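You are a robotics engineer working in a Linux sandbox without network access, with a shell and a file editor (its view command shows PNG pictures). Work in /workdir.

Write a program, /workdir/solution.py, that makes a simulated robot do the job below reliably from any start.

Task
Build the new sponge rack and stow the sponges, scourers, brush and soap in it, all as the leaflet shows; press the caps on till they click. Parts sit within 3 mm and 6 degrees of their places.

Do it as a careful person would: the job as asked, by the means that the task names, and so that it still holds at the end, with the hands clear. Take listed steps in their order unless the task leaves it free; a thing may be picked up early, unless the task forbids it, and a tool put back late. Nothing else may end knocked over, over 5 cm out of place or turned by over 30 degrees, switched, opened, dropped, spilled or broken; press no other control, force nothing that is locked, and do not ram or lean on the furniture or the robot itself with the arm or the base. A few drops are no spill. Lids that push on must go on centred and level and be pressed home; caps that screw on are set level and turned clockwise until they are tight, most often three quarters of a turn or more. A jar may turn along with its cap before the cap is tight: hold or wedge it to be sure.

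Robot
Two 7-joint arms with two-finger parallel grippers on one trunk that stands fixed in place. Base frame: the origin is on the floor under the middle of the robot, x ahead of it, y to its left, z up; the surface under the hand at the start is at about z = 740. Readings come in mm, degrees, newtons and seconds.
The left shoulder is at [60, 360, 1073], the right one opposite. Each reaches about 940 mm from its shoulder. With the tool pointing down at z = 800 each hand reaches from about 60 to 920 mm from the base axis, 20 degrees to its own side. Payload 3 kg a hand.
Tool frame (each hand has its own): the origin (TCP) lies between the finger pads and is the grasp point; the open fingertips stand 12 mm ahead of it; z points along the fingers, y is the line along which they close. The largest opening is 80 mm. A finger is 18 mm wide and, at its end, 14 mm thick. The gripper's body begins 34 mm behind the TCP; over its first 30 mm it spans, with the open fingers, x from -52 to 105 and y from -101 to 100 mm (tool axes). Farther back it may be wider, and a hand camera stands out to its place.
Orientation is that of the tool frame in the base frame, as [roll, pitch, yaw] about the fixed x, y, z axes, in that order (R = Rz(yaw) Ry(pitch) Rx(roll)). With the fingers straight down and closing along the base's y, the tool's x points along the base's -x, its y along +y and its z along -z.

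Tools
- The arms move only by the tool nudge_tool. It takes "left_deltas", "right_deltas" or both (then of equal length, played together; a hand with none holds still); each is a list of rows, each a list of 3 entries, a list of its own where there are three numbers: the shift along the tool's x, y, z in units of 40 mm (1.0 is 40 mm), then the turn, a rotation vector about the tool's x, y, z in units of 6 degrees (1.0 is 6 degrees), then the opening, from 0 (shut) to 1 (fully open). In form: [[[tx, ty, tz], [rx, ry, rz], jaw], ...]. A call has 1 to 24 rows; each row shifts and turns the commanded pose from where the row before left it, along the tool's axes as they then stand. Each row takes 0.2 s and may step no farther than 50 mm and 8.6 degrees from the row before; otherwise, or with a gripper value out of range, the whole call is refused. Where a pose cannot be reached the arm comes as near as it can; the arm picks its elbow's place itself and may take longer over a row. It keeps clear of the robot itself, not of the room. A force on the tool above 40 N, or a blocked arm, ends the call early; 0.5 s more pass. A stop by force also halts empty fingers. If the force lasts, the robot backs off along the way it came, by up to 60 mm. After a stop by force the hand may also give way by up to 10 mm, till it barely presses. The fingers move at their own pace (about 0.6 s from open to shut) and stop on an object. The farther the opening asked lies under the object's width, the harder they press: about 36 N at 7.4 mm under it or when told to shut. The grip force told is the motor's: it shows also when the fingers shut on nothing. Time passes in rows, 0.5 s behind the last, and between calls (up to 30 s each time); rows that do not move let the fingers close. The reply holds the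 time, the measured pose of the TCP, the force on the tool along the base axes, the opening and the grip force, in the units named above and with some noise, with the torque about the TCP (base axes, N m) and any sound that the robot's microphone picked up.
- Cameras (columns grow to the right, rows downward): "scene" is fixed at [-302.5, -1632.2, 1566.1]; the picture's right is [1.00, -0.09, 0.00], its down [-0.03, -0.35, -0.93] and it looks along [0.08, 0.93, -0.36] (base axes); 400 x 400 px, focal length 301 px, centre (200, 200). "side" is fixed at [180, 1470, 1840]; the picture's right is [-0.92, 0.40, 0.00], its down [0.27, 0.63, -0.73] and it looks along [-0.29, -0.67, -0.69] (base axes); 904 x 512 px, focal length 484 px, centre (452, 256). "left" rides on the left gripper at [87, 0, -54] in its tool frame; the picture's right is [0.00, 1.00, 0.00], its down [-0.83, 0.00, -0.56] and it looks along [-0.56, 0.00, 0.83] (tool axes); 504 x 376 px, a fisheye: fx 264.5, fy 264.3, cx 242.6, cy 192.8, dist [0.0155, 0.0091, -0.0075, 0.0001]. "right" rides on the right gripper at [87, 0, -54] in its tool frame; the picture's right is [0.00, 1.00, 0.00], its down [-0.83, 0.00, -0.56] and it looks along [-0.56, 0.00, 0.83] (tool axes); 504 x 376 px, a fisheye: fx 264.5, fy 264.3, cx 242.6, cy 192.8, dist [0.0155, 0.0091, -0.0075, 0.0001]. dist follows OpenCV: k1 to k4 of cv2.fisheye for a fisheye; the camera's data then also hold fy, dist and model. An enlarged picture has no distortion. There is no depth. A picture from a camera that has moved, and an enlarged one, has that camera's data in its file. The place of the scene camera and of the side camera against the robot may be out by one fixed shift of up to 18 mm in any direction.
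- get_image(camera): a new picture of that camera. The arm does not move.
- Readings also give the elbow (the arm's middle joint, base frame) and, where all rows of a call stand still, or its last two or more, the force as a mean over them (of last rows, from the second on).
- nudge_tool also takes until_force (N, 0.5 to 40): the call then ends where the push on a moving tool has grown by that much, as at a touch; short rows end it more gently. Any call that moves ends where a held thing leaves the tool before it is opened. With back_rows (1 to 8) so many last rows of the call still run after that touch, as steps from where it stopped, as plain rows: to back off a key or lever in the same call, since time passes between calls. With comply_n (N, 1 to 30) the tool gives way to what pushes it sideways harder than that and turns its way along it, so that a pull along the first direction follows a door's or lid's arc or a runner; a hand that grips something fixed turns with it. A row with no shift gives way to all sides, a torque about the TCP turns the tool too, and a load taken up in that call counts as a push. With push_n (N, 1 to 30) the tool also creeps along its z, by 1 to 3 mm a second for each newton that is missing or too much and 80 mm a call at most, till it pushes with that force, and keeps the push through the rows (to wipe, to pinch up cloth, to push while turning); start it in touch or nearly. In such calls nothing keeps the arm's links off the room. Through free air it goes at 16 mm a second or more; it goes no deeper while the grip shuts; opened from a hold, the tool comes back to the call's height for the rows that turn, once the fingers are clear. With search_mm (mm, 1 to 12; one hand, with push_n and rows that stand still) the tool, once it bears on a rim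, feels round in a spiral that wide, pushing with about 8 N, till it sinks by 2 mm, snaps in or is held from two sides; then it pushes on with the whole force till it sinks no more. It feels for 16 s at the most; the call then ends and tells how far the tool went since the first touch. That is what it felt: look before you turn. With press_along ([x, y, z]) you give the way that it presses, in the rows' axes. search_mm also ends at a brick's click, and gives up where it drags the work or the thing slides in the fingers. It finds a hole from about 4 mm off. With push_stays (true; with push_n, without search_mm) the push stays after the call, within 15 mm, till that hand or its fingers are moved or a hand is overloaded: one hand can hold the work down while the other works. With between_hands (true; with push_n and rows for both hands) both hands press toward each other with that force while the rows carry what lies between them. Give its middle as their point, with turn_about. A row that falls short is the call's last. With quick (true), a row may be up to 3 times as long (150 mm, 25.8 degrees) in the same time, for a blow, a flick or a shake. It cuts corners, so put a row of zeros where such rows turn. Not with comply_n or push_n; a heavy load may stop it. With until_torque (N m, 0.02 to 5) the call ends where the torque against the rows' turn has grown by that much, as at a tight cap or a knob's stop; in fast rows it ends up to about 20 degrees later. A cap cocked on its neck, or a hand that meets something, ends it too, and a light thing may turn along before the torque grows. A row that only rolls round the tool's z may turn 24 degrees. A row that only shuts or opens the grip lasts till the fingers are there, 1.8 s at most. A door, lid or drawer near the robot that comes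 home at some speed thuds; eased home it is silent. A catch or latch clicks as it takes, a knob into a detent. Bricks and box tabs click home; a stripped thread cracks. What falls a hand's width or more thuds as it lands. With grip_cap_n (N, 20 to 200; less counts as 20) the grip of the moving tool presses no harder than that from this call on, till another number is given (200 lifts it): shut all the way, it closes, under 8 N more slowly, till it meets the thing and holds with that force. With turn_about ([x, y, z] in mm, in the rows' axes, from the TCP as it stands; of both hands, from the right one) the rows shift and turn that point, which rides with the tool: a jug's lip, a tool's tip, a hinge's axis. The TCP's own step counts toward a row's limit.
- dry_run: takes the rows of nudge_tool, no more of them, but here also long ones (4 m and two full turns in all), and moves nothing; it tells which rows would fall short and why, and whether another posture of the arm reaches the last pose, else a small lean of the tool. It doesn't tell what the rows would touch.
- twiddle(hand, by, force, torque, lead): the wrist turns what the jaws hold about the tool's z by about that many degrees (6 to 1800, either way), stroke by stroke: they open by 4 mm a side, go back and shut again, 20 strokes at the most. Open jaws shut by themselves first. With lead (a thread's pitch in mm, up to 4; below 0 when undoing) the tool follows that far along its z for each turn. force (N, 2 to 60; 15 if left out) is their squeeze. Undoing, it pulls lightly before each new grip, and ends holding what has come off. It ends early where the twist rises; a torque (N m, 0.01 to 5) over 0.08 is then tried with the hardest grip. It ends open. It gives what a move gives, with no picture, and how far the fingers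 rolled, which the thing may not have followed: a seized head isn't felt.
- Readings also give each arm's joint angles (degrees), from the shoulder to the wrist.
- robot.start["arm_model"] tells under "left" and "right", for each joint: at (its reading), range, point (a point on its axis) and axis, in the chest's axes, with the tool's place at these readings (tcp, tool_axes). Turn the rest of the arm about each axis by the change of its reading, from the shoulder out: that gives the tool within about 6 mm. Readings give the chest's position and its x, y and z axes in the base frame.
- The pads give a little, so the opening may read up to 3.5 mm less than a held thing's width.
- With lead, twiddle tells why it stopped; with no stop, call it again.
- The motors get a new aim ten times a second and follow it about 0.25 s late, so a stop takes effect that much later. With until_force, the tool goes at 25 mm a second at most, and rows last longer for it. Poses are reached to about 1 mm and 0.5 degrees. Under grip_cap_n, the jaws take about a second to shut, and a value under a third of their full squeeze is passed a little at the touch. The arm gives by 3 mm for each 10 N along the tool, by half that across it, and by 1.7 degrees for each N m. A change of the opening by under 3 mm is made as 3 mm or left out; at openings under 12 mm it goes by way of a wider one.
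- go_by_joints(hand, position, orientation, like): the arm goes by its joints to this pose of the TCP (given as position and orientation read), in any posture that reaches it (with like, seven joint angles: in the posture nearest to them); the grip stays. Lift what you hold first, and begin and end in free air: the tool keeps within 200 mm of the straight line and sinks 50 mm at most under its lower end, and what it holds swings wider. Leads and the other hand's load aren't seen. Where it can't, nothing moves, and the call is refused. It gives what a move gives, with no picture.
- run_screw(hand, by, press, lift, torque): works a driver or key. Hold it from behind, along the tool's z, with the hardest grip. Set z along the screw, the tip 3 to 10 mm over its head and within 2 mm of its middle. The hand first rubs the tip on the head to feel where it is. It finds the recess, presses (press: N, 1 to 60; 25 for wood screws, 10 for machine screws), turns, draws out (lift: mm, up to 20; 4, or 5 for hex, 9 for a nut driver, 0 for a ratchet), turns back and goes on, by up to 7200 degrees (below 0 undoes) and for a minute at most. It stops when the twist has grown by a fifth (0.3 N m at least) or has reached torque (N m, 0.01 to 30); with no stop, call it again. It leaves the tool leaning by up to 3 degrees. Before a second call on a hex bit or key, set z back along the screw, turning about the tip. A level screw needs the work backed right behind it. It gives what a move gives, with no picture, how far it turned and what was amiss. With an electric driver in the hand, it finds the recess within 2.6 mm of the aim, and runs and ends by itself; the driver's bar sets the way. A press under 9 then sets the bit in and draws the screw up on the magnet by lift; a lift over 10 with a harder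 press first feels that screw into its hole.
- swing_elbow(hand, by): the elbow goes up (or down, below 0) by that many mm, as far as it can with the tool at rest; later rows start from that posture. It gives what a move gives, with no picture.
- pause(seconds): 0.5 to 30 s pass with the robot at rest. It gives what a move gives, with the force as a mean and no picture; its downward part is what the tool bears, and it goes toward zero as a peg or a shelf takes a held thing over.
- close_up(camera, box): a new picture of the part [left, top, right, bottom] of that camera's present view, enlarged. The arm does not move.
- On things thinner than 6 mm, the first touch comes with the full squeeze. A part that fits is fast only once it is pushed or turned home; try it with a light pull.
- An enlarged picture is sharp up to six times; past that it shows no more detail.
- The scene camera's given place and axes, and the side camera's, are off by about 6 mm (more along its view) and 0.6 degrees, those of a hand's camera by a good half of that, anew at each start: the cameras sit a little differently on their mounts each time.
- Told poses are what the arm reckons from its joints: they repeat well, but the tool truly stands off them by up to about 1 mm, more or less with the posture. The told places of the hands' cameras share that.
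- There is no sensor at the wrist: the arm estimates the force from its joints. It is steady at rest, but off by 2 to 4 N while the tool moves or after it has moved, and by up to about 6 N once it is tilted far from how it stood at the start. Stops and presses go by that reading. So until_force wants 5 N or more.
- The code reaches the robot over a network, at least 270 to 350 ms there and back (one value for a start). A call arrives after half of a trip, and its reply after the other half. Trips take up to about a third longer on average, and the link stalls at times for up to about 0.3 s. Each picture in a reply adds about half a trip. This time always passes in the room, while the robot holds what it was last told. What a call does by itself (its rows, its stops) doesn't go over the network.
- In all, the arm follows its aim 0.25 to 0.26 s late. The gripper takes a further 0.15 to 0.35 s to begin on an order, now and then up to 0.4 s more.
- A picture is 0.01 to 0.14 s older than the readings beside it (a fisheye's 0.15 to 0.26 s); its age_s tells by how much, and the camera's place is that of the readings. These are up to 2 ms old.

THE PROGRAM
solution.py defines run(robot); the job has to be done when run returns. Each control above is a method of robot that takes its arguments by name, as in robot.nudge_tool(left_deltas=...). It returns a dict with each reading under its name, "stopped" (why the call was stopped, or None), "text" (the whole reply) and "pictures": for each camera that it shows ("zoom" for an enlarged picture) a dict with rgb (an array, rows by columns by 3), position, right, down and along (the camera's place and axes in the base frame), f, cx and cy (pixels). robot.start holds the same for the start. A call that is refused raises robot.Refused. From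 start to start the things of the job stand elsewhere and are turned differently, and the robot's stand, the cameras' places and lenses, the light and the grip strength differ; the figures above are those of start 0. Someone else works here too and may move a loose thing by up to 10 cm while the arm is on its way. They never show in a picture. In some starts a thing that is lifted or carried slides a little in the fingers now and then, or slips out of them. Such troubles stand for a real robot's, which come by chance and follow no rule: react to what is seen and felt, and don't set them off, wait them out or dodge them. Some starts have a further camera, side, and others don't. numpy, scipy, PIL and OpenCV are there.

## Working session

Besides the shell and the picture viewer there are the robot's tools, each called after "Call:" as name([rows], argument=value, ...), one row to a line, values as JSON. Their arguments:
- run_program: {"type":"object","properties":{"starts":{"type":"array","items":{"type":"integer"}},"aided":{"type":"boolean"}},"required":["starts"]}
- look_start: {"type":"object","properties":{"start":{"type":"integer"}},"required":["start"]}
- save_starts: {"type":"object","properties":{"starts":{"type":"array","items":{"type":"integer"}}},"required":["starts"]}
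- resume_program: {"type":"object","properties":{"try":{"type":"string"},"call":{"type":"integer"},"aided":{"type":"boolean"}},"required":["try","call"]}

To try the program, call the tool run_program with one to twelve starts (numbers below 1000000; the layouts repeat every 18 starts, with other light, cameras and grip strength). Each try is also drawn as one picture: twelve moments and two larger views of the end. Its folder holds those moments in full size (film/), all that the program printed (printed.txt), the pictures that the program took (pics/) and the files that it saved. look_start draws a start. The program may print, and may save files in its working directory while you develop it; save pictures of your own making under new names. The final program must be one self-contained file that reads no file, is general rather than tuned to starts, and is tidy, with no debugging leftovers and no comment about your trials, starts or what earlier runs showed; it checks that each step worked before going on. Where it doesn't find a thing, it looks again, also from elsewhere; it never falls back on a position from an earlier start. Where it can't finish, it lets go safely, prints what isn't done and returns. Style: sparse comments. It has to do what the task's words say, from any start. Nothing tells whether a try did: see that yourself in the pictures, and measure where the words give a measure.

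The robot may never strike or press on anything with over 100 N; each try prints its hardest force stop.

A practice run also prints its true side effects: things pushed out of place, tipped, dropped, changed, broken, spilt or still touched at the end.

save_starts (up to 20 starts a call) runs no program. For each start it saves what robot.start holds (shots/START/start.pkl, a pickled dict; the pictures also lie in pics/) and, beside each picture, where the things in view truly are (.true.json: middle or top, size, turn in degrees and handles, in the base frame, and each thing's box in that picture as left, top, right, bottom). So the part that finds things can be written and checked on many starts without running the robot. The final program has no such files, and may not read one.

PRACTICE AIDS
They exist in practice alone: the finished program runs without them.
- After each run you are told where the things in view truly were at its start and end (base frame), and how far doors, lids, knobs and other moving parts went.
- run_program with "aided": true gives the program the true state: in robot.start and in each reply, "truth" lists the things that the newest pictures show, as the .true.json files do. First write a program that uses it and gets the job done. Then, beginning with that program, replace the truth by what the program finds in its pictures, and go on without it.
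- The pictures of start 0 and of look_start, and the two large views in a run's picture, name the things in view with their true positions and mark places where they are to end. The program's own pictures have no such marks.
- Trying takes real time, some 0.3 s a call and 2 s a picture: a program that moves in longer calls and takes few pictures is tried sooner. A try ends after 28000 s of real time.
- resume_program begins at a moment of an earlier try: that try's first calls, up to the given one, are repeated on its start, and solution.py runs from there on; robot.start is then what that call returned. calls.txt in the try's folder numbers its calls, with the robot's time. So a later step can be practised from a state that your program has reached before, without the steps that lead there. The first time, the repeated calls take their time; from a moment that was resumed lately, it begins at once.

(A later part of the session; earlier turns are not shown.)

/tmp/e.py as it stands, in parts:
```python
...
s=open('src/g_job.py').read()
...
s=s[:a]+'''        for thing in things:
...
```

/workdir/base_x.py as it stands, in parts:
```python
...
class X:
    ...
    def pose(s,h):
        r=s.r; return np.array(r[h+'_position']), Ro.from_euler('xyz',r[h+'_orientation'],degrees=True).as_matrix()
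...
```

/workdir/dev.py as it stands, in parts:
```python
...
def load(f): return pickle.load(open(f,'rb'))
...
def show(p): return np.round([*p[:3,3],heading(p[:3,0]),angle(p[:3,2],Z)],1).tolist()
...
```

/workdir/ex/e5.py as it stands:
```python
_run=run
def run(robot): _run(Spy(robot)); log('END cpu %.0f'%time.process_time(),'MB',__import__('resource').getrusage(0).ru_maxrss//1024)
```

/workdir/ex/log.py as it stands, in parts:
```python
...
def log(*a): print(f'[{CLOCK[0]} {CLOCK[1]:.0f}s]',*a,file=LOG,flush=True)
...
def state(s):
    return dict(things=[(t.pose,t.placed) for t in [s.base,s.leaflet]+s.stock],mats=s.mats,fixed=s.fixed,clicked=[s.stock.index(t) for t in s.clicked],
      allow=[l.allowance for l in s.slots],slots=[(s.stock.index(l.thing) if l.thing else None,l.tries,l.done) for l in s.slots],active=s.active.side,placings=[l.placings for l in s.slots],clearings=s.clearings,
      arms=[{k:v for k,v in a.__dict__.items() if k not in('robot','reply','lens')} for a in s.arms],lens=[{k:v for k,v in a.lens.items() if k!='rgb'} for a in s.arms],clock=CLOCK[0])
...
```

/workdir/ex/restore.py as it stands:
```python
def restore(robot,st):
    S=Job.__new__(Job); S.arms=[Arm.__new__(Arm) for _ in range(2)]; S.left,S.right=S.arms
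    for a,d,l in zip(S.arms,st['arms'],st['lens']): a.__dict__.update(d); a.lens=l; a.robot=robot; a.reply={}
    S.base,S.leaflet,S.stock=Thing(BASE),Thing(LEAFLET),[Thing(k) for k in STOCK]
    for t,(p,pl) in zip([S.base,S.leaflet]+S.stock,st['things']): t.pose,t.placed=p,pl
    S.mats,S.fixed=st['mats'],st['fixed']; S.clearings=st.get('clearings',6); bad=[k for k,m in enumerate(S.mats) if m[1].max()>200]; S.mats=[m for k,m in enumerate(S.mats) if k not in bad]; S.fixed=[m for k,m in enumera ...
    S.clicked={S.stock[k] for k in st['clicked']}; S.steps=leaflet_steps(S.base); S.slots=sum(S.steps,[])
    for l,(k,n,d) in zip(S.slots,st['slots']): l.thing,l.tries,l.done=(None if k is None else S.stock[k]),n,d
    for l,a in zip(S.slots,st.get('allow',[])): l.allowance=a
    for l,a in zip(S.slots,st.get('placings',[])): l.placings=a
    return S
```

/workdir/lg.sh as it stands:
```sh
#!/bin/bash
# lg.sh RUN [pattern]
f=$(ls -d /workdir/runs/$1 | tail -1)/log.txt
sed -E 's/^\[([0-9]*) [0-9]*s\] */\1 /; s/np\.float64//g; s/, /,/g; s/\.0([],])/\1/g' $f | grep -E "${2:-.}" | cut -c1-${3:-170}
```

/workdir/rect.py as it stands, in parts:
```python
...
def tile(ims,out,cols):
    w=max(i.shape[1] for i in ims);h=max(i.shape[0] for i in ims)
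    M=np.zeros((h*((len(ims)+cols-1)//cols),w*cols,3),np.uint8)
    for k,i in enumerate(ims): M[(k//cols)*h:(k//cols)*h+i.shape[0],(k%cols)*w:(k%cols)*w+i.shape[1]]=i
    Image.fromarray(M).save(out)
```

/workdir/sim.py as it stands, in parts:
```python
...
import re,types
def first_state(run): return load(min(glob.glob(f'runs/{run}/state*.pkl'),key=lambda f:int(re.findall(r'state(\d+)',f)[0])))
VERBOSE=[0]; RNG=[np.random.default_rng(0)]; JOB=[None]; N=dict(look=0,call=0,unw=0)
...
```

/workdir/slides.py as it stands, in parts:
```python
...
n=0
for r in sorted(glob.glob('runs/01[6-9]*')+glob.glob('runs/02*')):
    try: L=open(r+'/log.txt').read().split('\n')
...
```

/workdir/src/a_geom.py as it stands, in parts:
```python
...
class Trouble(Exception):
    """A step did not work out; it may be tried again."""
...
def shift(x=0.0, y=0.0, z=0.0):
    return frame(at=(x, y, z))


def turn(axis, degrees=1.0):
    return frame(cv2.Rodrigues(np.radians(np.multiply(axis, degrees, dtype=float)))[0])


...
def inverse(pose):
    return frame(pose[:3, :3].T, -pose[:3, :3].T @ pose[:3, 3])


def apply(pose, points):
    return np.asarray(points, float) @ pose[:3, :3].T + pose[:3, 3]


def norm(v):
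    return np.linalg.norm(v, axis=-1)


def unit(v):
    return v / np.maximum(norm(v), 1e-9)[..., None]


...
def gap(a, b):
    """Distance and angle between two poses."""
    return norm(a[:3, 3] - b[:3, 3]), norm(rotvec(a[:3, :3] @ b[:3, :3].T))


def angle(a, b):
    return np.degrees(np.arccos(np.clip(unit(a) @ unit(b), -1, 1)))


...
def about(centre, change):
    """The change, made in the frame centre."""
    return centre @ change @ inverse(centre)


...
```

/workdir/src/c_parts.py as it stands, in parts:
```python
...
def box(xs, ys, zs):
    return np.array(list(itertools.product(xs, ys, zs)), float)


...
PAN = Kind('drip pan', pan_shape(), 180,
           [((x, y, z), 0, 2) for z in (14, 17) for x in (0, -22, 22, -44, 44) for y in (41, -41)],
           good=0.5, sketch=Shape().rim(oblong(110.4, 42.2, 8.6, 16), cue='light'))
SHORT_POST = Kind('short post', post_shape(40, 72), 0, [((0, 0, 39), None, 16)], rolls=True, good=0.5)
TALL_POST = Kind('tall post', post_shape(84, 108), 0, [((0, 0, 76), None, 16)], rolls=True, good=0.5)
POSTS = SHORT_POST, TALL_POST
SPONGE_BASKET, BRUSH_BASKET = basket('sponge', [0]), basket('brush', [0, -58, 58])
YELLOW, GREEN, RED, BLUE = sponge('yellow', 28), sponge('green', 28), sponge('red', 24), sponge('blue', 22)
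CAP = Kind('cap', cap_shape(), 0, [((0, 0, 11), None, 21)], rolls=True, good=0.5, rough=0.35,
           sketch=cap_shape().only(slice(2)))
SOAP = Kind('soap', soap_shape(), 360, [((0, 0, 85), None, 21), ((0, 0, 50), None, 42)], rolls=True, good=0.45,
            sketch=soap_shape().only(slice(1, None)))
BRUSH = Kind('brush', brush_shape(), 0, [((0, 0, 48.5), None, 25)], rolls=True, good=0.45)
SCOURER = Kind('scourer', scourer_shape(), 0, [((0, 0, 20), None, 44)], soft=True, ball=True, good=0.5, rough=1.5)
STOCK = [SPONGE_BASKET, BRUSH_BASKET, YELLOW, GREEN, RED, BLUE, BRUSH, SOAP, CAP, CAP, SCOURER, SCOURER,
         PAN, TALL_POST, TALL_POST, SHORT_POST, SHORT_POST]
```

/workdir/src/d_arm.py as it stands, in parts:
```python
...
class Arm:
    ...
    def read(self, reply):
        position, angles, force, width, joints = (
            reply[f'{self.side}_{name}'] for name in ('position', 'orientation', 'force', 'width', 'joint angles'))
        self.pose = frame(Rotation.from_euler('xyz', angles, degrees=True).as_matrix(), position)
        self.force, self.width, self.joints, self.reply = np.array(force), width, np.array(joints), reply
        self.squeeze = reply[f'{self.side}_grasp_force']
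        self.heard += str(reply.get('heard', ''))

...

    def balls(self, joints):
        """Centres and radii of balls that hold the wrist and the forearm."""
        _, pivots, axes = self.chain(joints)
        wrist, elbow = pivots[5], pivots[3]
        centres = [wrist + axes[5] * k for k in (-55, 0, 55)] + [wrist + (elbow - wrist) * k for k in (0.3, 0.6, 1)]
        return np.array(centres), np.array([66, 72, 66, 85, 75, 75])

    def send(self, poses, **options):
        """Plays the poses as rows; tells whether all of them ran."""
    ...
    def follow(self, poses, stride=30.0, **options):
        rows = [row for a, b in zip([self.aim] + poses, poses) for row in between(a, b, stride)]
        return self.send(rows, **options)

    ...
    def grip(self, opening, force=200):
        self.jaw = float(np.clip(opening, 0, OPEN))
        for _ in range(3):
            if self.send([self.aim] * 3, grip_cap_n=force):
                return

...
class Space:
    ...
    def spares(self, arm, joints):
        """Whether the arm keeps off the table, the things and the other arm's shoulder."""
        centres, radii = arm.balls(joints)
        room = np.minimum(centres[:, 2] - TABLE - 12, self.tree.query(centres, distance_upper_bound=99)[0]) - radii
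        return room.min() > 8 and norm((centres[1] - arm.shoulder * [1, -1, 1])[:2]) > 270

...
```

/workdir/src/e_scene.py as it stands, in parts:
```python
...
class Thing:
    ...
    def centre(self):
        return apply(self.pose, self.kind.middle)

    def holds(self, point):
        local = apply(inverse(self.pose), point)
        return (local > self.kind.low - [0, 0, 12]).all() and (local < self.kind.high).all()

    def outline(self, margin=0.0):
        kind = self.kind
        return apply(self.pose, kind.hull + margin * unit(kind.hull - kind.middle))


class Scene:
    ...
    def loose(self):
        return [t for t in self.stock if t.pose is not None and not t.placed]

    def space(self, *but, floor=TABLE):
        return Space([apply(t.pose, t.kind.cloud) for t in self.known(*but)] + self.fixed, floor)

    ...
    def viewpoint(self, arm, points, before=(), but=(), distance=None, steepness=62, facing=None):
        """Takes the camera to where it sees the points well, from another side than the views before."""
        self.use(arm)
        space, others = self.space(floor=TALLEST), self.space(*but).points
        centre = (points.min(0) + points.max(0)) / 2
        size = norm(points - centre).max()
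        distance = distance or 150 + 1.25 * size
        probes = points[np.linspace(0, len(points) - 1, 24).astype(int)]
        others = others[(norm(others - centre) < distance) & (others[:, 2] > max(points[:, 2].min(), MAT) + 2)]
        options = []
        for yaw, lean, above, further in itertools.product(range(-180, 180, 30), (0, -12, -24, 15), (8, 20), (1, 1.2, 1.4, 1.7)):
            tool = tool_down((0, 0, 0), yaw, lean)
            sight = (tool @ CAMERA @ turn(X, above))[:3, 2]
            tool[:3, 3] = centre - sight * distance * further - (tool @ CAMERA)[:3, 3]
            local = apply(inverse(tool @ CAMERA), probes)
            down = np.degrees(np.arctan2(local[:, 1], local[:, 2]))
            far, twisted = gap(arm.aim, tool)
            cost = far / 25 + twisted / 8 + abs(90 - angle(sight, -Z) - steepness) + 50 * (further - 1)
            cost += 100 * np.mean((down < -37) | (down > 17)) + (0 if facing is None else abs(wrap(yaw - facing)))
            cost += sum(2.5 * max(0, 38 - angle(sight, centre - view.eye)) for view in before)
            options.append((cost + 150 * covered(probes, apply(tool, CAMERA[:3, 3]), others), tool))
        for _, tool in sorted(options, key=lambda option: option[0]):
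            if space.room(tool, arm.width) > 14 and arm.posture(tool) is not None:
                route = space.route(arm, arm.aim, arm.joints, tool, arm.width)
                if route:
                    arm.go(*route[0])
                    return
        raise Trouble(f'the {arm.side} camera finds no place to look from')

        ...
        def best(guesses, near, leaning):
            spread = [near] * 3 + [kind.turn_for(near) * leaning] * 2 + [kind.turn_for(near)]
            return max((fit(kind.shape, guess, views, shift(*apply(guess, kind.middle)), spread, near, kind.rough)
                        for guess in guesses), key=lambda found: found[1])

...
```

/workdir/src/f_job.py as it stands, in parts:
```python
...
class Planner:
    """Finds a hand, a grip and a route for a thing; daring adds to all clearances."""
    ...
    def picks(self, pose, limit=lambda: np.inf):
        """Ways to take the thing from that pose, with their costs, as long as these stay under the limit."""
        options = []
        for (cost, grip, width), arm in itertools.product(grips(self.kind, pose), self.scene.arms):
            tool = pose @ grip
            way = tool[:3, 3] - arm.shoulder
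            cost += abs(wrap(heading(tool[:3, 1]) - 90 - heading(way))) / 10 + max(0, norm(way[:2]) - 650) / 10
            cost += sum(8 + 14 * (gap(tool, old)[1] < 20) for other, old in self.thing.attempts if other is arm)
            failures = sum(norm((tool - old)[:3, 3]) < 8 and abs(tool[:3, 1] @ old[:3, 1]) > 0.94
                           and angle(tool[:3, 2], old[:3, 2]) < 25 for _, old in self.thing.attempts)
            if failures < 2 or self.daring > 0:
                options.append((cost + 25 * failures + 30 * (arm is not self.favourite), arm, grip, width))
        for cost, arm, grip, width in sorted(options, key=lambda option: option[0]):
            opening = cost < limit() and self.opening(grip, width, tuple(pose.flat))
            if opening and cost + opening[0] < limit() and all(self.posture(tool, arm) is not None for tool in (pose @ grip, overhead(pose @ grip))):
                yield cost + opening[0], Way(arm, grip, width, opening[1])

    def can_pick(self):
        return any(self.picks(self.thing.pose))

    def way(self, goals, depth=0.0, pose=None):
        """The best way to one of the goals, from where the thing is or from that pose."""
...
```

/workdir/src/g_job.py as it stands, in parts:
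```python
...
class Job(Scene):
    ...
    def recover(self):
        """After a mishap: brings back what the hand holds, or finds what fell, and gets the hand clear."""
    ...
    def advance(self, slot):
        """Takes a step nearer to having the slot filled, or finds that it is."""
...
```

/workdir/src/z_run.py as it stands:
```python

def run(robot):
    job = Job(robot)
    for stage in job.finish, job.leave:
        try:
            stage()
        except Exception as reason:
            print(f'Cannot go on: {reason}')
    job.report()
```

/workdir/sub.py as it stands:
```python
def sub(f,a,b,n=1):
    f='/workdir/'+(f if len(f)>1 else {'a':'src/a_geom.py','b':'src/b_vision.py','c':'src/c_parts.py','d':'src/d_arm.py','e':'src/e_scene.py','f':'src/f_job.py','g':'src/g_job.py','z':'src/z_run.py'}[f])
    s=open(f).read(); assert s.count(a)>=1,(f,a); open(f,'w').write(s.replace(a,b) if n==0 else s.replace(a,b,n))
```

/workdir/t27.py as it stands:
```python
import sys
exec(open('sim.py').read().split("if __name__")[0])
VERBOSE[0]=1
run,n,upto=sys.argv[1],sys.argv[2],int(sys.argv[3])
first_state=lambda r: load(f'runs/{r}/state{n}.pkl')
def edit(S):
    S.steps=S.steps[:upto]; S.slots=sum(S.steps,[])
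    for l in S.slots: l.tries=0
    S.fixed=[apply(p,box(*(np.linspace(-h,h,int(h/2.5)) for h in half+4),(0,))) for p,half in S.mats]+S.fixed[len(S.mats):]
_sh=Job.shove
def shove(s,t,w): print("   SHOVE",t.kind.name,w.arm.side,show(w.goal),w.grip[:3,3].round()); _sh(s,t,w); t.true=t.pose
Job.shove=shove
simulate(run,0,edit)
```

```bash
cd /workdir && cat > t26.py <<'E'
from dev import *
import re
exec(open('ex/restore.py').read())
for r in sorted(glob.glob('runs/019*')+glob.glob('runs/02[1-3]*')):
    st=glob.glob(r+'/state*')
    if not st: continue
    S=restore(None,load(st[0])); best=[]
    for l in open(r+'/joints.txt'):
        m=re.match(r'(\d+) \w+ (\w+) (\[.*?\]) (\[.*?\]) (\[.*?\])',l)
        a=getattr(S,m[2]); c,_=a.balls(np.array(eval(m[5]))); o=a.shoulder*[1,-1,1]
        best.append((round(norm((c[1]-o)[:2])),round(norm(c[1]-o)),int(m[1]),m[2],m[3],m[4]))
    print(r,min(best))
E
python t26.py; ./lg.sh 019_start16 'short' 200 | grep -v post; grep -E '^(73[6-9]|74[0-1]) ' runs/019_start16/joints.txt | cut -c1-150
```

```text
runs/019_start11 (433, 434, 441, 'right', '[572.0, 266.9, 918.2]', '[-180.0, 15.2, 180.0]')
runs/019_start12 (324, 357, 84, 'right', '[432.9, 303.3, 1031.1]', '[-180.0, 14.8, -180.0]')
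runs/019_start16 (255, 258, 739, 'left', '[293.8, -257.3, 913.6]', '[180.0, 19.7, -179.3]')
runs/019_start4 (348, 351, 361, 'left', '[444.3, -274.3, 916.6]', '[-179.9, 15.2, -149.8]')
runs/019_start5 (461, 462, 352, 'left', '[443.6, -98.8, 920.2]', '[179.6, 14.5, 179.9]')
runs/019_start6 (213, 215, 964, 'left', '[263.4, -306.1, 839.0]', '[179.7, 15.6, 179.0]')
runs/021_start10 (271, 271, 854, 'left', '[299.2, -223.6, 839.1]', '[179.2, -15.9, 93.0]')
runs/021_start13 (353, 354, 378, 'left', '[428.8, -270.9, 916.7]', '[179.9, 15.1, 149.9]')
runs/021_start14 (306, 309, 479, 'left', '[388.0, -300.2, 815.4]', '[-174.9, -9.0, 62.6]')
runs/021_start7 (298, 302, 488, 'right', '[349.5, 243.0, 931.3]', '[-179.9, -24.1, 0.0]')
runs/021_start8 (342, 345, 381, 'left', '[412.3, -260.6, 813.7]', '[179.1, -8.8, 86.1]')
runs/021_start9 (342, 383, 943, 'right', '[467.0, 300.9, 1055.2]', '[-179.9, 15.1, 179.8]')
runs/022_start13 (373, 391, 781, 'right', '[417.2, 109.2, 771.7]', '[-179.8, -55.0, -0.1]')
runs/022_start14 (313, 316, 448, 'left', '[388.3, -299.2, 814.8]', '[-174.9, -9.0, 62.5]')
runs/022_start15 (333, 349, 299, 'right', '[336.6, 209.7, 969.4]', '[-179.8, -0.1, 150.0]')
runs/022_start17 (391, 455, 728, 'right', '[349.2, 100.8, 1124.7]', '[-179.9, -24.0, -0.1]')
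runs/022_start22 (332, 350, 224, 'right', '[306.8, 172.3, 985.7]', '[179.9, 15.1, 180.0]')
runs/022_start23 (364, 364, 473, 'left', '[441.5, -311.7, 873.3]', '[-179.0, 2.1, 82.7]')
runs/022_start24 (347, 349, 550, 'left', '[477.3, -323.1, 920.3]', '[-179.8, 15.4, -179.9]')
runs/022_start8 (327, 331, 575, 'left', '[413.2, -261.1, 813.0]', '[179.6, -9.0, 85.6]')
runs/023_start15 (301, 308, 824, 'left', '[363.5, -305.6, 800.9]', '[-179.9, 0.0, 84.8]')
runs/023_start17 (334, 355, 166, 'right', '[274.9, 122.6, 985.9]', '[-180.0, 14.9, 149.9]')
runs/023_start19 (342, 363, 164, 'right', '[290.3, 121.3, 985.8]', '[-179.7, 15.3, 150.1]')
runs/023_start21 (372, 375, 431, 'left', '[445.7, -207.9, 811.9]', '[164.6, -0.5, 176.3]')
runs/023_start29 (389, 411, 488, 'right', '[515.2, 269.5, 1005.6]', '[179.9, 15.1, 149.9]')
runs/023_start30 (291, 291, 216, 'right', '[291.5, 299.2, 872.6]', '[-179.9, 9.7, -90.1]')
runs/023_start34 (322, 325, 513, 'left', '[393.9, -270.7, 917.7]', '[-179.9, 15.3, 180.0]')
runs/023_start8 (336, 336, 541, 'left', '[413.0, -261.6, 873.3]', '[179.9, -8.9, 86.0]')
193 STOCK [('base',[518.9,91.9,738.6,-89,0]),('leaflet',[639,111.5,739.7,-91.7,0]),('sponge basket',[443.9,348.3,750.3,5.3,0]),('brush basket',[428.5,504.2,751.1,0.1,0]),('yellow sponge',[359.8,-179.8
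741 TROUBLE in pick the left arm fell short
736 nudge_tool right [339.3, -600.0, 1098.6] [179.9, -0.1, 139.9] [-49.2, -33.6, 7.5, 146.6, 4.6, 67.0, -4.6] [-0.9, -0.1, 0.0] 79.8 0.0
737 nudge_tool left [556.0, 172.9, 995.4] [-179.7, 11.0, -162.2] [27.7, -1.0, -5.8, 134.4, -11.1, 38.5, 47.9] [-0.8, 0.4, 1.2] 80.0 0.1
738 nudge_tool left [373.4, -193.7, 928.9] [179.9, 18.2, -176.4] [57.7, 22.4, 6.0, 112.1, -29.1, 42.1, 87.8] [-1.4, 0.1, 1.0] 80.0 0.0
739 nudge_tool left [293.8, -257.3, 913.6] [180.0, 19.7, -179.3] [65.6, 28.1, 7.7, 105.3, -32.3, 45.5, 95.5] [-0.7, 0.5, 1.1] 80.0 0.1
740 nudge_tool left [293.9, -257.3, 912.6] [180.0, 19.7, -179.3] [65.6, 28.1, 7.7, 105.3, -32.3, 45.4, 95.6] [-0.9, 0.6, 1.0] 80.0 0.1
741 nudge_tool left [293.9, -257.3, 912.7] [180.0, 19.7, -179.3] [65.6, 28.1, 7.7, 105.3, -32.3, 45.4, 95.6] [-0.9, 0.6, 1.0] 80.0 0.0
```

```bash
cd /workdir && cat > p.py <<'E'
from sub import sub
sub('d',"""    def balls(self, joints):""","""    def crowding(self, tool):
        \"\"\"By how much the wrist comes nearer to the other arm's shoulder than is sure to be possible.\"\"\"
        wrist = apply(tool, -207 * Z)[:2]
        wrist += 88 * unit(self.shoulder[:2] - wrist)
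        return max(0, 275 - norm(wrist - self.shoulder[:2] * [1, -1]))

    def balls(self, joints):""")
sub('d',"[:2]) > 270","[:2]) > 235")
sub('e',"""            cost += sum(2.5 * max(0, 38 - angle(sight, centre - view.eye)) for view in before)
""","""            cost += sum(2.5 * max(0, 38 - angle(sight, centre - view.eye)) for view in before) + 10 * arm.crowding(tool)
""")
sub('f',"""+ max(0, norm(way[:2]) - 650) / 10
""","""+ max(0, norm(way[:2]) - 650) / 10 + 3 * arm.crowding(tool)
""")
E
python p.py; time timeout 250 python -u t27.py 023_start30 276 2;  timeout 250 python -u t27.py 023_start30 198 1
```

```text
   drip pan right  slant 0->0 open +13 room 3.2/6.0 part +6 grip [44.0, 41.0, 17.0]
   short post left  slant 0->0 open +13 room 8.1/10.0 part +6 grip [0.0, 0.0, 42.0]
   short post left  slant 0->0 open +20 room 12.3/10.0 part +6 grip [-0.0, -0.0, 42.0]
023_start30 ok {'look': 33, 'call': 77, 'unw': 2} 21s
real	0m24.878s
user	0m29.926s
sys	0m0.150s
Traceback (most recent call last):
  File "/workdir/t27.py", line 13, in <module>
    simulate(run,0,edit)
    ~~~~~~~~^^^^^^^^^^^^
  File "<string>", line 62, in simulate
  File "/workdir/src/g_job.py", line 357, in work
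    if step is self.steps[1] and self.clearings:
               ~~~~~~~~~~^^^
IndexError: list index out of range
```

```bash
cd /workdir && cat > moves.py <<'E'
from dev import *
import re
for r in sorted(glob.glob('runs/01[6-9]*')+glob.glob('runs/02*')):
    st=sorted(glob.glob(r+'/state*'),key=lambda f:int(re.findall(r'state(\d+)',f)[0]))
    if not st: continue
    S=[load(f) for f in st]; out=[]
    for a,b in zip(S,S[1:]):
        for k,((p,pl),(q,ql)) in enumerate(zip(a['things'][2:],b['things'][2:])):
            if p is not None and q is not None and not pl and not ql:
                d=apply(q,STOCK[k].middle)-apply(p,STOCK[k].middle)
                if norm(d)>8: out.append('%d %s %s+%s'%(a['clock'],STOCK[k].name,apply(p,STOCK[k].middle).round().astype(int).tolist(),d.round().astype(int).tolist()))
    print(r[5:],'; '.join(out).replace(', ',',')[:220])
E
python moves.py; cat t24.py
```

```text
016_start0 
016_start1 
017_start2 
017_start3 
019_start11 
019_start12 
019_start16 741 soap [683,-296,759]+[-131,121,41]
019_start4 
019_start5 
019_start6 398 red sponge [400,-269,762]+[24,76,2]
021_start10 
021_start13 
021_start14 
021_start7 
021_start8 
021_start9 622 scourer [577,-110,764]+[-68,-17,3]; 765 brush [327,-144,775]+[88,131,0]
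022_start13 663 cap [452,-70,749]+[-1,-1,10]; 735 cap [451,-70,760]+[-26,178,2]; 856 cap [410,-381,749]+[116,182,14]
022_start14 
022_start15 283 drip pan [375,189,759]+[0,0,-10]; 332 drip pan [375,189,748]+[-1,3,13]; 413 drip pan [376,186,758]+[-1,-1,-9]
022_start17 391 yellow sponge [402,-144,764]+[23,18,-1]
022_start22 480 soap [618,-210,801]+[-126,68,0]
022_start23 546 soap [627,-249,801]+[-204,129,0]
022_start24 
022_start8 539 yellow sponge [400,-48,763]+[-22,21,0]
023_start15 266 cap [499,-18,749]+[-128,55,12]
023_start17 
023_start19 356 short post [404,53,788]+[24,67,-31]
023_start21 649 tall post [454,151,802]+[0,0,24]
023_start29 
023_start30 223 drip pan [332,299,757]+[9,-39,0]
023_start34 994 soap [683,-294,760]+[-137,124,41]
023_start8 270 cap [443,39,750]+[-120,41,11]
exec(open('sim.py').read().split("if __name__")[0])
VERBOSE[0]=1
_sh=Job.shove
def shove(s,t,w): print('SHOVE',t.kind.name,w.arm.side,show(t.pose),show(w.goal)); _sh(s,t,w); t.true=t.pose
Job.shove=shove
def edit(S):
    g={t.kind.name:t for t in S.stock}
    g['yellow sponge'].pose=g['blue sponge'].pose@shift(float(sys.argv[2]),float(sys.argv[3]))
    print(show(g['yellow sponge'].pose),show(g['blue sponge'].pose))
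simulate(sys.argv[1],0,edit)
```

```bash
cd /workdir && grep -h END runs/023*/log.txt; free -m; tail -3 mem.log; cat > mc.py <<'E'
"""Someone moves the thing that is about to be taken: python mc.py SEED SECONDS"""
exec(open('sim.py').read().split("if __name__")[0])
import io,contextlib
_sh=Job.shove
def shove(s,t,w): print('SHOVE',t.kind.name,w.arm.side); _sh(s,t,w); t.true=t.pose
Job.shove=shove
RUNS=[r for r in sorted(glob.glob('runs/01[679]*')+glob.glob('runs/02[1-9]*')) if glob.glob(r+'/state*')]
def case(seed):
    rng=np.random.default_rng(seed); RNG[0]=rng
    while True:
        f=rng.choice(sorted(glob.glob(rng.choice(RUNS[:32])+'/state*'))); S=JOB[0]=restore(None,load(f))
        step=next((st for st in S.steps if not all(l.done for l in st)),None)
        if not step or any(l.thing and not l.done for l in step) or any(t.pose is None for t in S.stock): continue
        slot=next(l for l in step if not l.done)
        if slot.kind in POSTS: continue
        S.fixed=[apply(p,box(*(np.linspace(-h,h,int(h/2.5)) for h in half+4),(0,))) for p,half in S.mats]+S.fixed[len(S.mats):]
        things=[t for t in S.loose() if t.kind is slot.kind]; t=things[rng.integers(len(things))]; sp=S.space(t)
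        onmat=t.outline()[:,2].min()>746
        for k in range(40):
            a=rng.uniform(0,360); pose=shift(*rng.uniform(25,100)*turn(Z,a)[:3,0])@about(shift(*t.centre),turn(Z,rng.normal(0,8)))@t.pose
            c=apply(pose,t.kind.middle); pts=apply(pose,t.kind.cloud); pts=pts[pts[:,2]>pts[:,2].min()+6]
            inmat=any((abs(apply(inverse(p),c)[:2])<h-10).all() for p,h in S.mats)
            if sp.tree.query(pts)[0].min()>4 and inmat==onmat and c[0]>285 and c[1]>-380 and not S.base.holds(c*[1,1,0]+745*Z): break
        else: continue
        t.pose=pose; slot.thing=t; slot.tries=0
        return S,slot,t,f
def run_case(seed):
    S,slot,t,f=case(seed); start=show(t.pose); t0=time.time(); out=io.StringIO(); bad=0
    with contextlib.redirect_stdout(out):
        for k in range(9):
            try: S.recover(); S.advance(slot)
            except Trouble as e: print(e); bad+=1
            if slot.done or bad>1: break
    print(seed,'ok' if slot.done else 'FAIL',f[5:],t.kind.name,start,'%.0fs'%(time.time()-t0),' | '.join(l.strip()[:46] for l in out.getvalue().split('\n') if l),flush=True)
if __name__=='__main__':
    t0=time.time(); seed=int(sys.argv[1])
    while time.time()-t0<float(sys.argv[2]): run_case(seed); seed+=1
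E
export OMP_NUM_THREADS=1 OPENBLAS_NUM_THREADS=1; (timeout 570 python mc.py 0 500 > /tmp/mc0.txt 2>&1 & timeout 570 python mc.py 1000 500 > /tmp/mc1.txt 2>&1; wait); cat /tmp/mc?.txt | wc -l; cat /tmp/mc?.txt | grep -vE 's $' | cut -c1-260
```

```text
[1031 2231s] END cpu 193 MB 366
[1062 2406s] END cpu 179 MB 356
[596 1421s] END cpu 147 MB 370
[1187 2483s] END cpu 200 MB 355
[1229 2515s] END cpu 206 MB 378
[358 902s] END cpu 177 MB 373
[1132 2479s] END cpu 198 MB 353
[1142 2448s] END cpu 195 MB 356
               total        used        free      shared  buff/cache   available
Mem:            3984         364        3011          13         854        3620
Swap:              0           0           0
04:15 Mem: 3984 345 3679 13 167 3639
04:16 Mem: 3984 344 3681 13 164 3639
04:17 Mem: 3984 344 3681 13 164 3639
95
1 FAIL 021_start9/state622.pkl cap [586.1, 62.5, 748.2, -5.9, 90.0] 56s no hand can bring the cap to its place | no hand can bring the cap to its place
14 ok 021_start13/state683.pkl cap [445.3, -373.3, 759.4, -46.2, 180.0] 53s (ik fails) [439.7, -376.2, 817.6, -151.3, 150. | (ik fails) [439.7, -376.2, 812.8, -151.3, 150. | (ik fails) [439.7, -376.2, 808.0, -151.3, 150. | (ik fails) [439.7, -376.2, 803.2, -15
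19 ok 021_start13/state702.pkl cap [374.4, -293.7, 759.3, -38.7, 180.0] 59s cap left DETOUR slant 15->46 open +4 room 1.1/
31 ok 021_start13/state604.pkl cap [446.3, -368.4, 759.0, -24.4, 180.0] 26s cap right DETOUR slant 30->41 open +4 room 1.7
54 ok 022_start13/state1047.pkl soap [798.2, -177.9, 738.6, 101.4, 0.0] 11s soap right DETOUR slant 0->0 open +20 room 25.
1001 ok 023_start19/state193.pkl drip pan [315.3, 126.4, 749.5, 100.0, 0.0] 13s the left arm stands badly for carrying the dri
1006 FAIL 021_start8/state691.pkl cap [451.1, 122.7, 748.7, -14.1, 90.0] 41s no hand can bring the cap to its place | no hand can bring the cap to its place
1009 FAIL 021_start9/state622.pkl cap [620.2, 40.1, 748.2, -8.4, 90.0] 26s no hand can bring the cap to its place | no hand can bring the cap to its place
1022 ok 021_start13/state702.pkl cap [494.2, -379.3, 759.3, -37.9, 180.0] 31s cap right DETOUR slant 30->40 open +8 room 3.6
1024 ok 022_start14/state462.pkl green sponge [505.1, -239.1, 749.7, 29.0, 0.0] 3s (ik fails) [558.7, 213.0, 1100.0, -88.8, 180.0 | (ik fails) [558.7, 213.0, 1100.0, -88.8, 180.0
1029 ok 023_start30/state198.pkl drip pan [303.8, 385.6, 749.4, 93.3, 0.0] 58s no hand can bring the drip pan to its place | SHOVE drip pan right
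1039 ok 022_start13/state856.pkl cap [344.0, -372.5, 758.7, -57.1, 180.0] 21s cap right DETOUR slant 30->40 open +8 room 3.5
```

```bash
cd /workdir && cat > mcv.py <<'E'
exec(open('mc.py').read().split("\nif __name__")[0])
def plan_view(S,t,R=260):
    c=t.centre; im=np.full((2*R,2*R,3),255,np.uint8)
    P=np.vstack([S.space(t).points]); P=P[np.argsort(P[:,2])]
    for p,col in [(p,(int(230-min(p[2]-740,200)),)*2+(230,)) for p in P]+[(p,(255,0,0)) for p in apply(t.pose,t.kind.cloud)]:
        cv2.circle(im,(int(R-(p[1]-c[1])),int(R-(p[0]-c[0]))),2,col,-1)
    a=t.pose[:3,2]*30; cv2.line(im,(R,R),(int(R-a[1]),int(R-a[0])),(0,0,0))
    return im
if __name__=='__main__':
    ims=[]
    for seed in sys.argv[1:]:
        S,slot,t,f=case(int(seed)); ims.append(plan_view(S,t)); cv2.putText(ims[-1],seed,(5,20),0,.7,(0,0,0))
        print(seed,show(S.base.pose),t.centre.round(),Planner(S,t,S.left).can_pick())
    tile(ims)
E
python mcv.py 1 1006 1009
```

```text
1 [511.6, 214.3, 738.6, -89.7, 0.0] [587.  72. 748.] False
1006 [523.9, 201.1, 737.8, -90.0, 0.5] [454. 132. 749.] False
1009 [511.6, 214.3, 738.6, -89.7, 0.0] [622.  50. 748.] False
```

View /workdir/v/a.png

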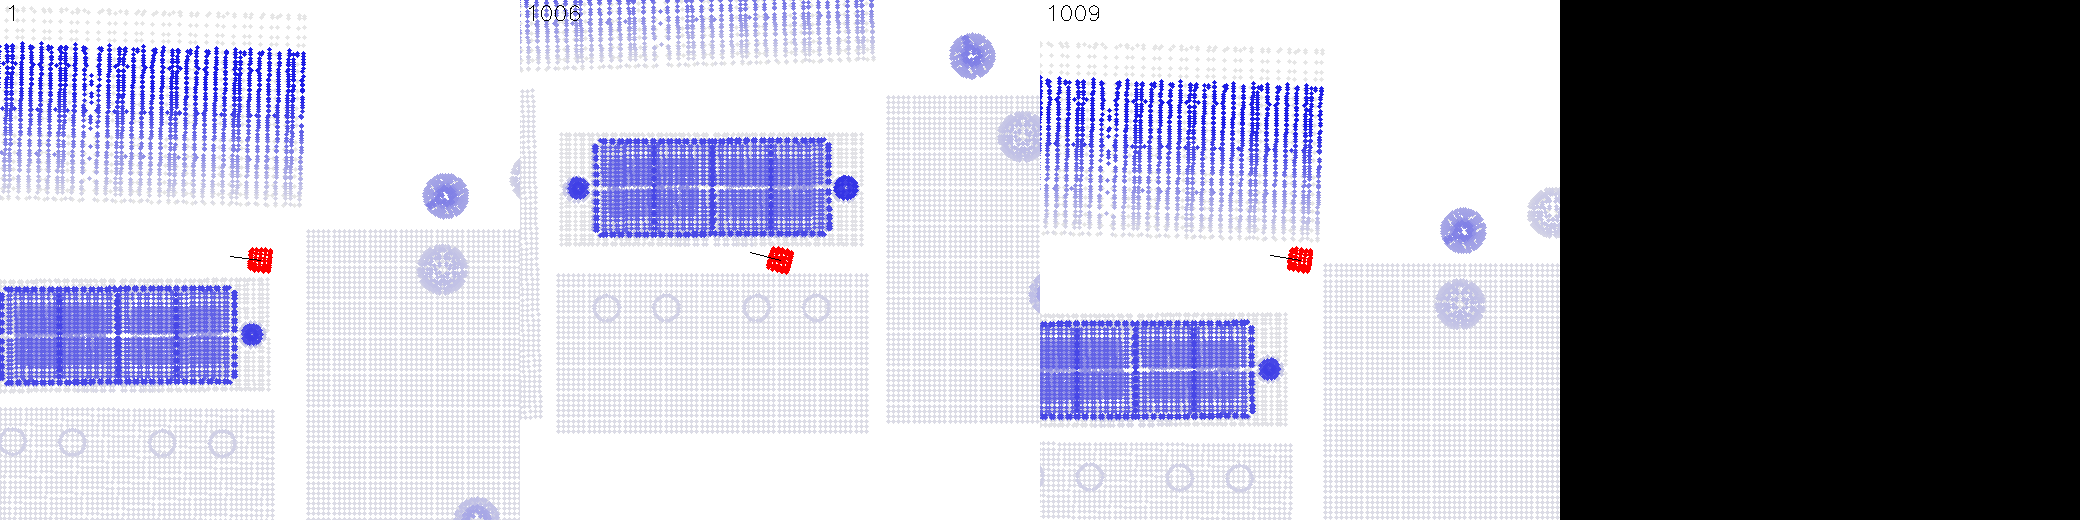

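```bash
cd /workdir && for r in runs/01[6-9]* runs/02*; do ./lg.sh ${r#runs/} '' 150 2>/dev/null| grep -v ' fit ' | grep -B3 -A5 -E 'left the tool|slipped' | grep -E 'picked|left the|slipped|SEARCH|refine|TRUE|grip' | sed "s#^#${r#runs/} #"; done | head -60
```

```text
016_start0 381 plan yellow sponge left  slant 0->0 yaw -87->-87 grip [0,-0,25] open 73 goal [565.4,202.6,774,93.2,0] 0.2s
016_start0 384 refine yellow sponge [450.2,-97.8,751.3,92.6,0] 1.00 [-0.6,0.6,1.3] f66
016_start0 384 refine yellow sponge [450.6,-98.3,750.5,92.8,0] 0.94 [0.4,-0.5,-0.8] f67
016_start0 388 left in row 3 (left hand): the held thing left the tool; the commanded pose i  [451.2,-99.3,777.3] [-0.2,0.4,0.9] 40.6
016_start0 390 picked width 40.6 3.7
016_start0 391 grip yellow sponge [0.97] best 0.98 [0,-0.3,0] [0.2,0,-0.2] f69
016_start0 393 grip yellow sponge [0.98] best 0.98 [-0,-0.3,-0.1] [0.8,0.1,-0.1] f70
016_start1 418 plan blue sponge left  slant 0->0 yaw -94->-90 grip [-10,-0,19] open 66 goal [526,42.3,798,90.1,0] 0.2s
016_start1 421 refine blue sponge [489.8,-148.3,750.7,86.2,0] 0.93 [-0.8,1,1.3] f79
016_start1 421 refine blue sponge [490.4,-149,749.9,86.4,0] 0.88 [0.6,-0.7,-0.9] f80
016_start1 425 left in row 3 (left hand): the held thing left the tool; the commanded pose i  [489,-158.7,769.4] [0.6,1,2.5] 38.9
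016_start1 427 picked width 41.4 2.7
016_start1 428 grip blue sponge [0.82] best 0.82 [-0.3,-0.4,-0.7] [0.3,0.1,0.2] f82
016_start1 430 grip blue sponge [0.93] best 0.95 [0,0.2,-0.1] [-0,0.1,-0.2] f83
017_start2 366 plan red sponge left  slant 0->0 yaw 8->-92 grip [-0,0,24] open 73 goal [574,85.8,774,-92.2,0] 0.3s
017_start2 370 refine red sponge [345.5,-153.2,750.7,7.9,0] 0.96 [-2.1,-1.1,1] f60
017_start2 370 refine red sponge [347,-152.5,749.6,8.1,0] 0.95 [1.5,0.7,-1.1] f61
017_start2 374 left in row 3 (left hand): the held thing left the tool; the commanded pose i  [347.6,-151.5,771.8] [-1.4,0.1,4.2] 41.0
017_start2 376 picked width 41.0 3.1
017_start2 377 TRUE red dish sponge in tool [0.4,-0,9.6] est [1.5,-0.1,9.8] {'size': [87,53,24],'yaw': -172,'tilt': 0,'foot_top_z': [795,819]}
017_start2 377 grip red sponge [0.92] best 0.96 [0.2,-0.1,-0.9] [-0.1,0.3,0.1] f63
017_start2 379 TRUE red dish sponge in tool [0.6,-0.6,10.4] est [1.8,-0.2,10.3] {'size': [87,53,24],'yaw': 88,'tilt': 0,'foot_top_z': [809,834]}
017_start2 379 grip red sponge [0.87] best 0.94 [-0,0.3,-0.5] [-0.1,0,0] f64
017_start2 430 plan blue sponge left  slant 10->10 yaw -94->-92 grip [-1,0,21] open 73 goal [574,86,798,87.7,0] 0.3s
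017_start2 433 refine blue sponge [539.8,-98.8,751.1,86.2,0] 0.93 [-0.7,0.2,1.6] f76
017_start2 433 refine blue sponge [540.4,-99,750.1,86.3,0] 0.88 [0.5,-0.2,-0.9] f77
017_start2 437 left in row 3 (left hand): the held thing left the tool; the commanded pose i  [539.5,-100.4,772.2] [0,-0.1,4.1] 41.0
017_start2 439 picked width 41.0 3.9
017_start2 440 TRUE blue dish sponge in tool [-1.8,0.5,11.3] est [-0.6,-0.1,11.1] {'size': [87,53,22],'yaw': -94,'tilt': 0,'foot_top_z': [795,817]}
017_start2 440 grip blue sponge [0.92] best 0.92 [-0.1,-0.1,-0.1] [0.4,0.1,-0.2] f79
017_start2 442 TRUE blue dish sponge in tool [-1.4,-0.4,11.1] est [-0.3,-0.1,10.8] {'size': [87,53,22],'yaw': -92,'tilt': 1,'foot_top_z': [832,856]}
017_start2 442 grip blue sponge [0.94] best 0.94 [0,0.2,0.4] [0,-0,-0] f80
017_start3 345 plan yellow sponge left  slant 0->0 yaw -89->-92 grip [0,-0,25] open 66 goal [574.5,319.6,774,88,0] 0.4s
017_start3 348 refine yellow sponge [452,10.7,751.1,90.5,0] 1.00 [0.2,0.3,1.2] f56
017_start3 348 refine yellow sponge [451.8,10.5,750.4,90.6,0] 0.90 [-0.2,-0.2,-0.7] f57
017_start3 352 left in row 3 (left hand): the held thing left the tool; the commanded pose i  [453.5,10.1,776.4] [-0.7,-2.1,2.5] 40.7
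017_start3 354 picked width 41.6 2.0
017_start3 355 TRUE yellow dish sponge in tool [-1,-0.3,13.6] est [0.1,-0,13.1] {'size': [87,53,28],'yaw': -89,'tilt': 0,'foot_top_z': [793,822]}
017_start3 355 grip yellow sponge [0.96] best 0.97 [-0,0,-2] [0.2,0,-0.1] f59
017_start3 357 TRUE yellow dish sponge in tool [-1.6,-0.1,14.1] est [-0.2,0.2,13.4] {'size': [87,53,28],'yaw': -92,'tilt': 0,'foot_top_z': [808,836]}
017_start3 357 grip yellow sponge [0.96] best 0.96 [0.2,-0.2,-0.4] [0.8,-0.1,0.1] f60
017_start3 376 plan red sponge left  slant 15->0 yaw -3->-92 grip [-10,0,24] open 66 goal [570.2,204.3,774,-92.1,0] 0.3s
017_start3 379 refine red sponge [446.6,-192,748.9,-3.5,15.2] 0.99 [-0.9,-0.8,1.7] f64
017_start3 379 refine red sponge [447.6,-191.2,747.7,-3.4,15.6] 0.98 [0.7,0.7,-1.2] f65
017_start3 383 left in row 3 (left hand): the held thing left the tool; the commanded pose i  [436.9,-197,771.8] [2.6,-2,1.9] 40.5
017_start3 385 picked width 40.5 2.5
017_start3 386 TRUE red dish sponge in tool [-10.6,0.6,14.1] est [-9.9,-0,12.5] {'size': [87,53,24],'yaw': -3,'tilt': 16,'foot_top_z': [784,822]}
017_start3 386 grip red sponge [0.99] best 0.99 [-0.2,0.2,-0.9] [0.1,0.7,0.1] f67
017_start3 388 TRUE red dish sponge in tool [-10.7,0.1,13] est [-10,0,12.5] {'size': [87,53,24],'yaw': -92,'tilt': 0,'foot_top_z': [808,832]}
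017_start3 388 grip red sponge [0.99] best 0.99 [0,-0.1,0] [-0,0,0] f68
017_start3 414 plan green sponge left  slant 20->20 yaw -94->-92 grip [11,-0,25] open 61 goal [575.3,320.1,802,88.1,0] 0.2s
017_start3 417 refine green sponge [537.3,-113.1,750.4,86,0] 0.99 [0.3,0.2,0.3] f73
017_start3 417 refine green sponge [537.2,-113.3,750.2,86.3,0] 0.86 [-0.2,-0.2,-0.2] f74
017_start3 421 left in row 3 (left hand): the held thing left the tool; the commanded pose i  [537.9,-102.2,776] [0.5,-1.5,2.9] 40.7
017_start3 423 picked width 40.7 2.7
017_start3 424 TRUE green dish sponge in tool [-8,0.1,15.8] est [-6.7,-0,15.1] {'size': [87,53,28],'yaw': -94,'tilt': 0,'foot_top_z': [795,823]}
017_start3 424 grip green sponge [1.] best 1.00 [-0,0,-0] [0.5,0,0.1] f76
017_start3 426 TRUE green dish sponge in tool [-8,-0.3,15.3] est [-7,0,14.5] {'size': [87,53,28],'yaw': -92,'tilt': 1,'foot_top_z': [837,866]}
017_start3 426 grip green sponge [1.] best 1.00 [0,-0.1,0.7] [0.2,-0,-0] f77
017_start3 451 plan blue sponge left  slant 0->0 yaw -96->-92 grip [-10,-0,19] open 73 goal [571.8,203.9,798,88.1,0] 0.3s
```

```bash
cd /workdir && for r in runs/019* runs/02[1-3]*; do ./lg.sh ${r#runs/} '' 170 2>/dev/null| awk -v r=${r#runs/} '/ plan /{p=$3" "$4} /left the tool|slipped/{print r,p,$0}' | sed 's/the held thing left the tool; the commanded pose i*s*//' | cut -c1-150; done | grep -v 'row 3 ' | head -30;  for r in runs/019* runs/02[1-3]*; do ./lg.sh ${r#runs/} '' 170 2>/dev/null| awk -v r=${r#runs/} '/ plan /{p=$3" "$4} /left the tool|slipped/{print r,p,$0}' | grep 'row 3 '; done | awk '{print $2,$3}' | sort | uniq -c
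```

```text
019_start11 yellow sponge 426 right in row 2 (right hand):   [677.9,-208.1,776.5] [0.6,1.1,-1.4] 41.3
019_start12 yellow sponge 383 left in row 2 (left hand):   [314.9,-116,776.1] [-0.2,0.1,0.6] 40.7
019_start12 red sponge 421 left in row 1 (left hand):   [400,-69.5,772.7] [0.6,-0.9,2] 40.7
019_start12 red sponge 421 TROUBLE in pick the left arm was stopped: stopped in row 1 (left hand):  now the measured one
019_start12 green sponge 479 left in row 2 (left hand):   [490.3,-68.1,774.4] [0.1,-0.4,4] 40.5
019_start16 yellow sponge 350 left in row 2 (left hand):   [349.2,-180.7,775] [-0.7,0.2,3.2] 39.8
019_start4 yellow sponge 351 left in row 2 (left hand):   [449.5,-150,776.1] [0,-2.2,0.3] 33.4
019_start4 red sponge 371 left in row 2 (left hand):   [449.6,-261.3,773.5] [0.4,-1.3,1.3] 33.6
019_start4 yellow sponge 403 left in row 2 (left hand):   [450.5,-150.4,775.1] [0.9,-1.9,1.1] 40.1
019_start4 blue sponge 442 right in row 2 (right hand):   [666.2,-342.3,770.8] [-0.7,0.3,2.2] 33.8
019_start5 red sponge 399 right in row 2 (right hand):   [439.3,-312.7,769.9] [0.6,1,1.4] 40.5
019_start5 blue sponge 430 right in row 2 (right hand):   [544.8,-117.5,769.7] [0.2,0.3,3.9] 40.5
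019_start6 red sponge 444 left in row 1 (left hand):   [424.9,-203.3,836.2] [-0.5,0.1,-1.9] 41.0
019_start6 red sponge 444 TROUBLE in advance the left arm was stopped: stopped in row 1 (left hand):  now the measured one
021_start13 green sponge 421 left in row 2 (left hand):   [590,-268.2,777.9] [0.4,-0.8,-0.2] 41.5
021_start13 green sponge 422 left in row 1 (left hand):   [590.1,-268,777.7] [0.3,-0.6,0.1] 51.0
021_start14 yellow sponge 443 left in row 2 (left hand):   [449.7,-98.3,773.5] [0.2,1.7,2.8] 40.3
021_start14 green sponge 509 left in row 2 (left hand):   [526.2,-219.1,773.6] [0.6,3,1.3] 40.3
021_start14 blue sponge 545 left in row 2 (left hand):   [538.7,-109.2,770.6] [-0.1,1.4,-1] 41.0
021_start14 blue sponge 547 left in row 2 (left hand):   [538.7,-109.2,770.6] [-0.2,1.4,-0.9] 41.0
021_start14 blue sponge 548 left in row 4 (left hand):   [539.6,-109,793.6] [0.1,2.7,-3.2] 41.0
021_start14 blue sponge 548 TROUBLE in pick the left arm was stopped: stopped in row 4 (left hand):  now the measured one
021_start7 yellow sponge 353 left in row 2 (left hand):   [449.7,-98,775] [-1.3,1,4.3] 40.0
021_start7 green sponge 428 right in row 2 (right hand):   [553.2,-307.6,773.9] [-0.2,-0.8,2.6] 34.3
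021_start8 green sponge 420 left in row 2 (left hand):   [489.7,-187.9,773.7] [-1.4,1.6,-1.4] 41.9
021_start9 green sponge 420 left in row 1 (left hand):   [490.8,-168.2,777.8] [-0.2,-1.5,-0.8] 41.0
021_start9 blue sponge 457 left in row 2 (left hand):   [491.1,-50.9,768.9] [-0.7,-0.6,1.9] 40.5
021_start9 scourer right 748 right in row 6 (right hand):   [509,-125.6,815.6] [1.6,-0.1,1.4] 31.5
021_start9 scourer right 748 TROUBLE in pick the right arm was stopped: stopped in row 6 (right hand):  now the measured one
021_start9 brush right 785 right in row 8 (right hand):   [428.4,10,863.8] [0.8,1.1,3.2] 15.6
     36 blue sponge
      5 green sponge
      7 red sponge
      2 soap right
     11 yellow sponge
```

```bash
cd /workdir && cat > p.py <<'E'
from sub import sub
sub('d',"""        return self.send(rows, **options)
""","""        width = self.width
        if self.send(rows, **options):
            return True
        if 'left the tool' not in self.reply['stopped'] or abs(self.width - width) > 1.5:
            return False
        done = np.argmin([np.dot(gap(self.pose, row), (1, 4)) for row in rows]) + 1    # a light squeeze was taken for none
        return self.follow(rows[done:], stride, **options)
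""")
E
python p.py; cat > ex/inj.py <<'E'

import zlib
_job_init=Job.__init__; INJ={}
def _init(s,robot):
    _job_init(s,robot); rng=INJ['rng']=np.random.default_rng(zlib.crc32(str(robot.start['left_position']).encode())); INJ['job']=s
    pool=[SHORT_POST,TALL_POST,SHORT_POST,TALL_POST,SPONGE_BASKET,BRUSH_BASKET,PAN]
    INJ['todo']=[pool[rng.integers(len(pool))],[YELLOW,RED,GREEN,BLUE][rng.integers(4)],[CAP,BRUSH,SOAP,SCOURER][rng.integers(4)]]
    log('INJECT plan',[k.name for k in INJ['todo']])
Job.__init__=_init
_go=Arm.go
def go(s,*poses,**k):
    h=INJ['job'].hold
    if h and h.thing.kind in INJ['todo'] and len(poses)>3:
        INJ['todo'].remove(h.thing.kind)
        n=int(len(poses)*INJ['rng'].uniform(0,.6))
        if n: _go(s,*poses[:n],**k)
        jaw=s.jaw; log('INJECT drop',h.thing.kind.name,show(s.pose@inverse(h.way.grip)))
        s.grip(h.way.width+10); s.grip(jaw,20)
        raise Trouble('injected drop')
    return _go(s,*poses,**k)
Arm.go=go
E
cat build.py; python build.py ex/log.py ex/inj.py src/z_run.py ex/e5.py && python -c "import solution" && rm -f log.txt joints.txt; rm -rf runs/00* runs/01[0-5]*; du -sh runs
```

```text
import glob,sys
src=''.join(open(f).read() for f in sorted(glob.glob('/workdir/src/[a-y]_*.py')))
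src+=''.join(open(f).read() for f in (sys.argv[1:] or ['/workdir/src/z_run.py']))
open('/workdir/solution.py','w').write(src); compile(src,'s','exec')
3.9G	runs
```

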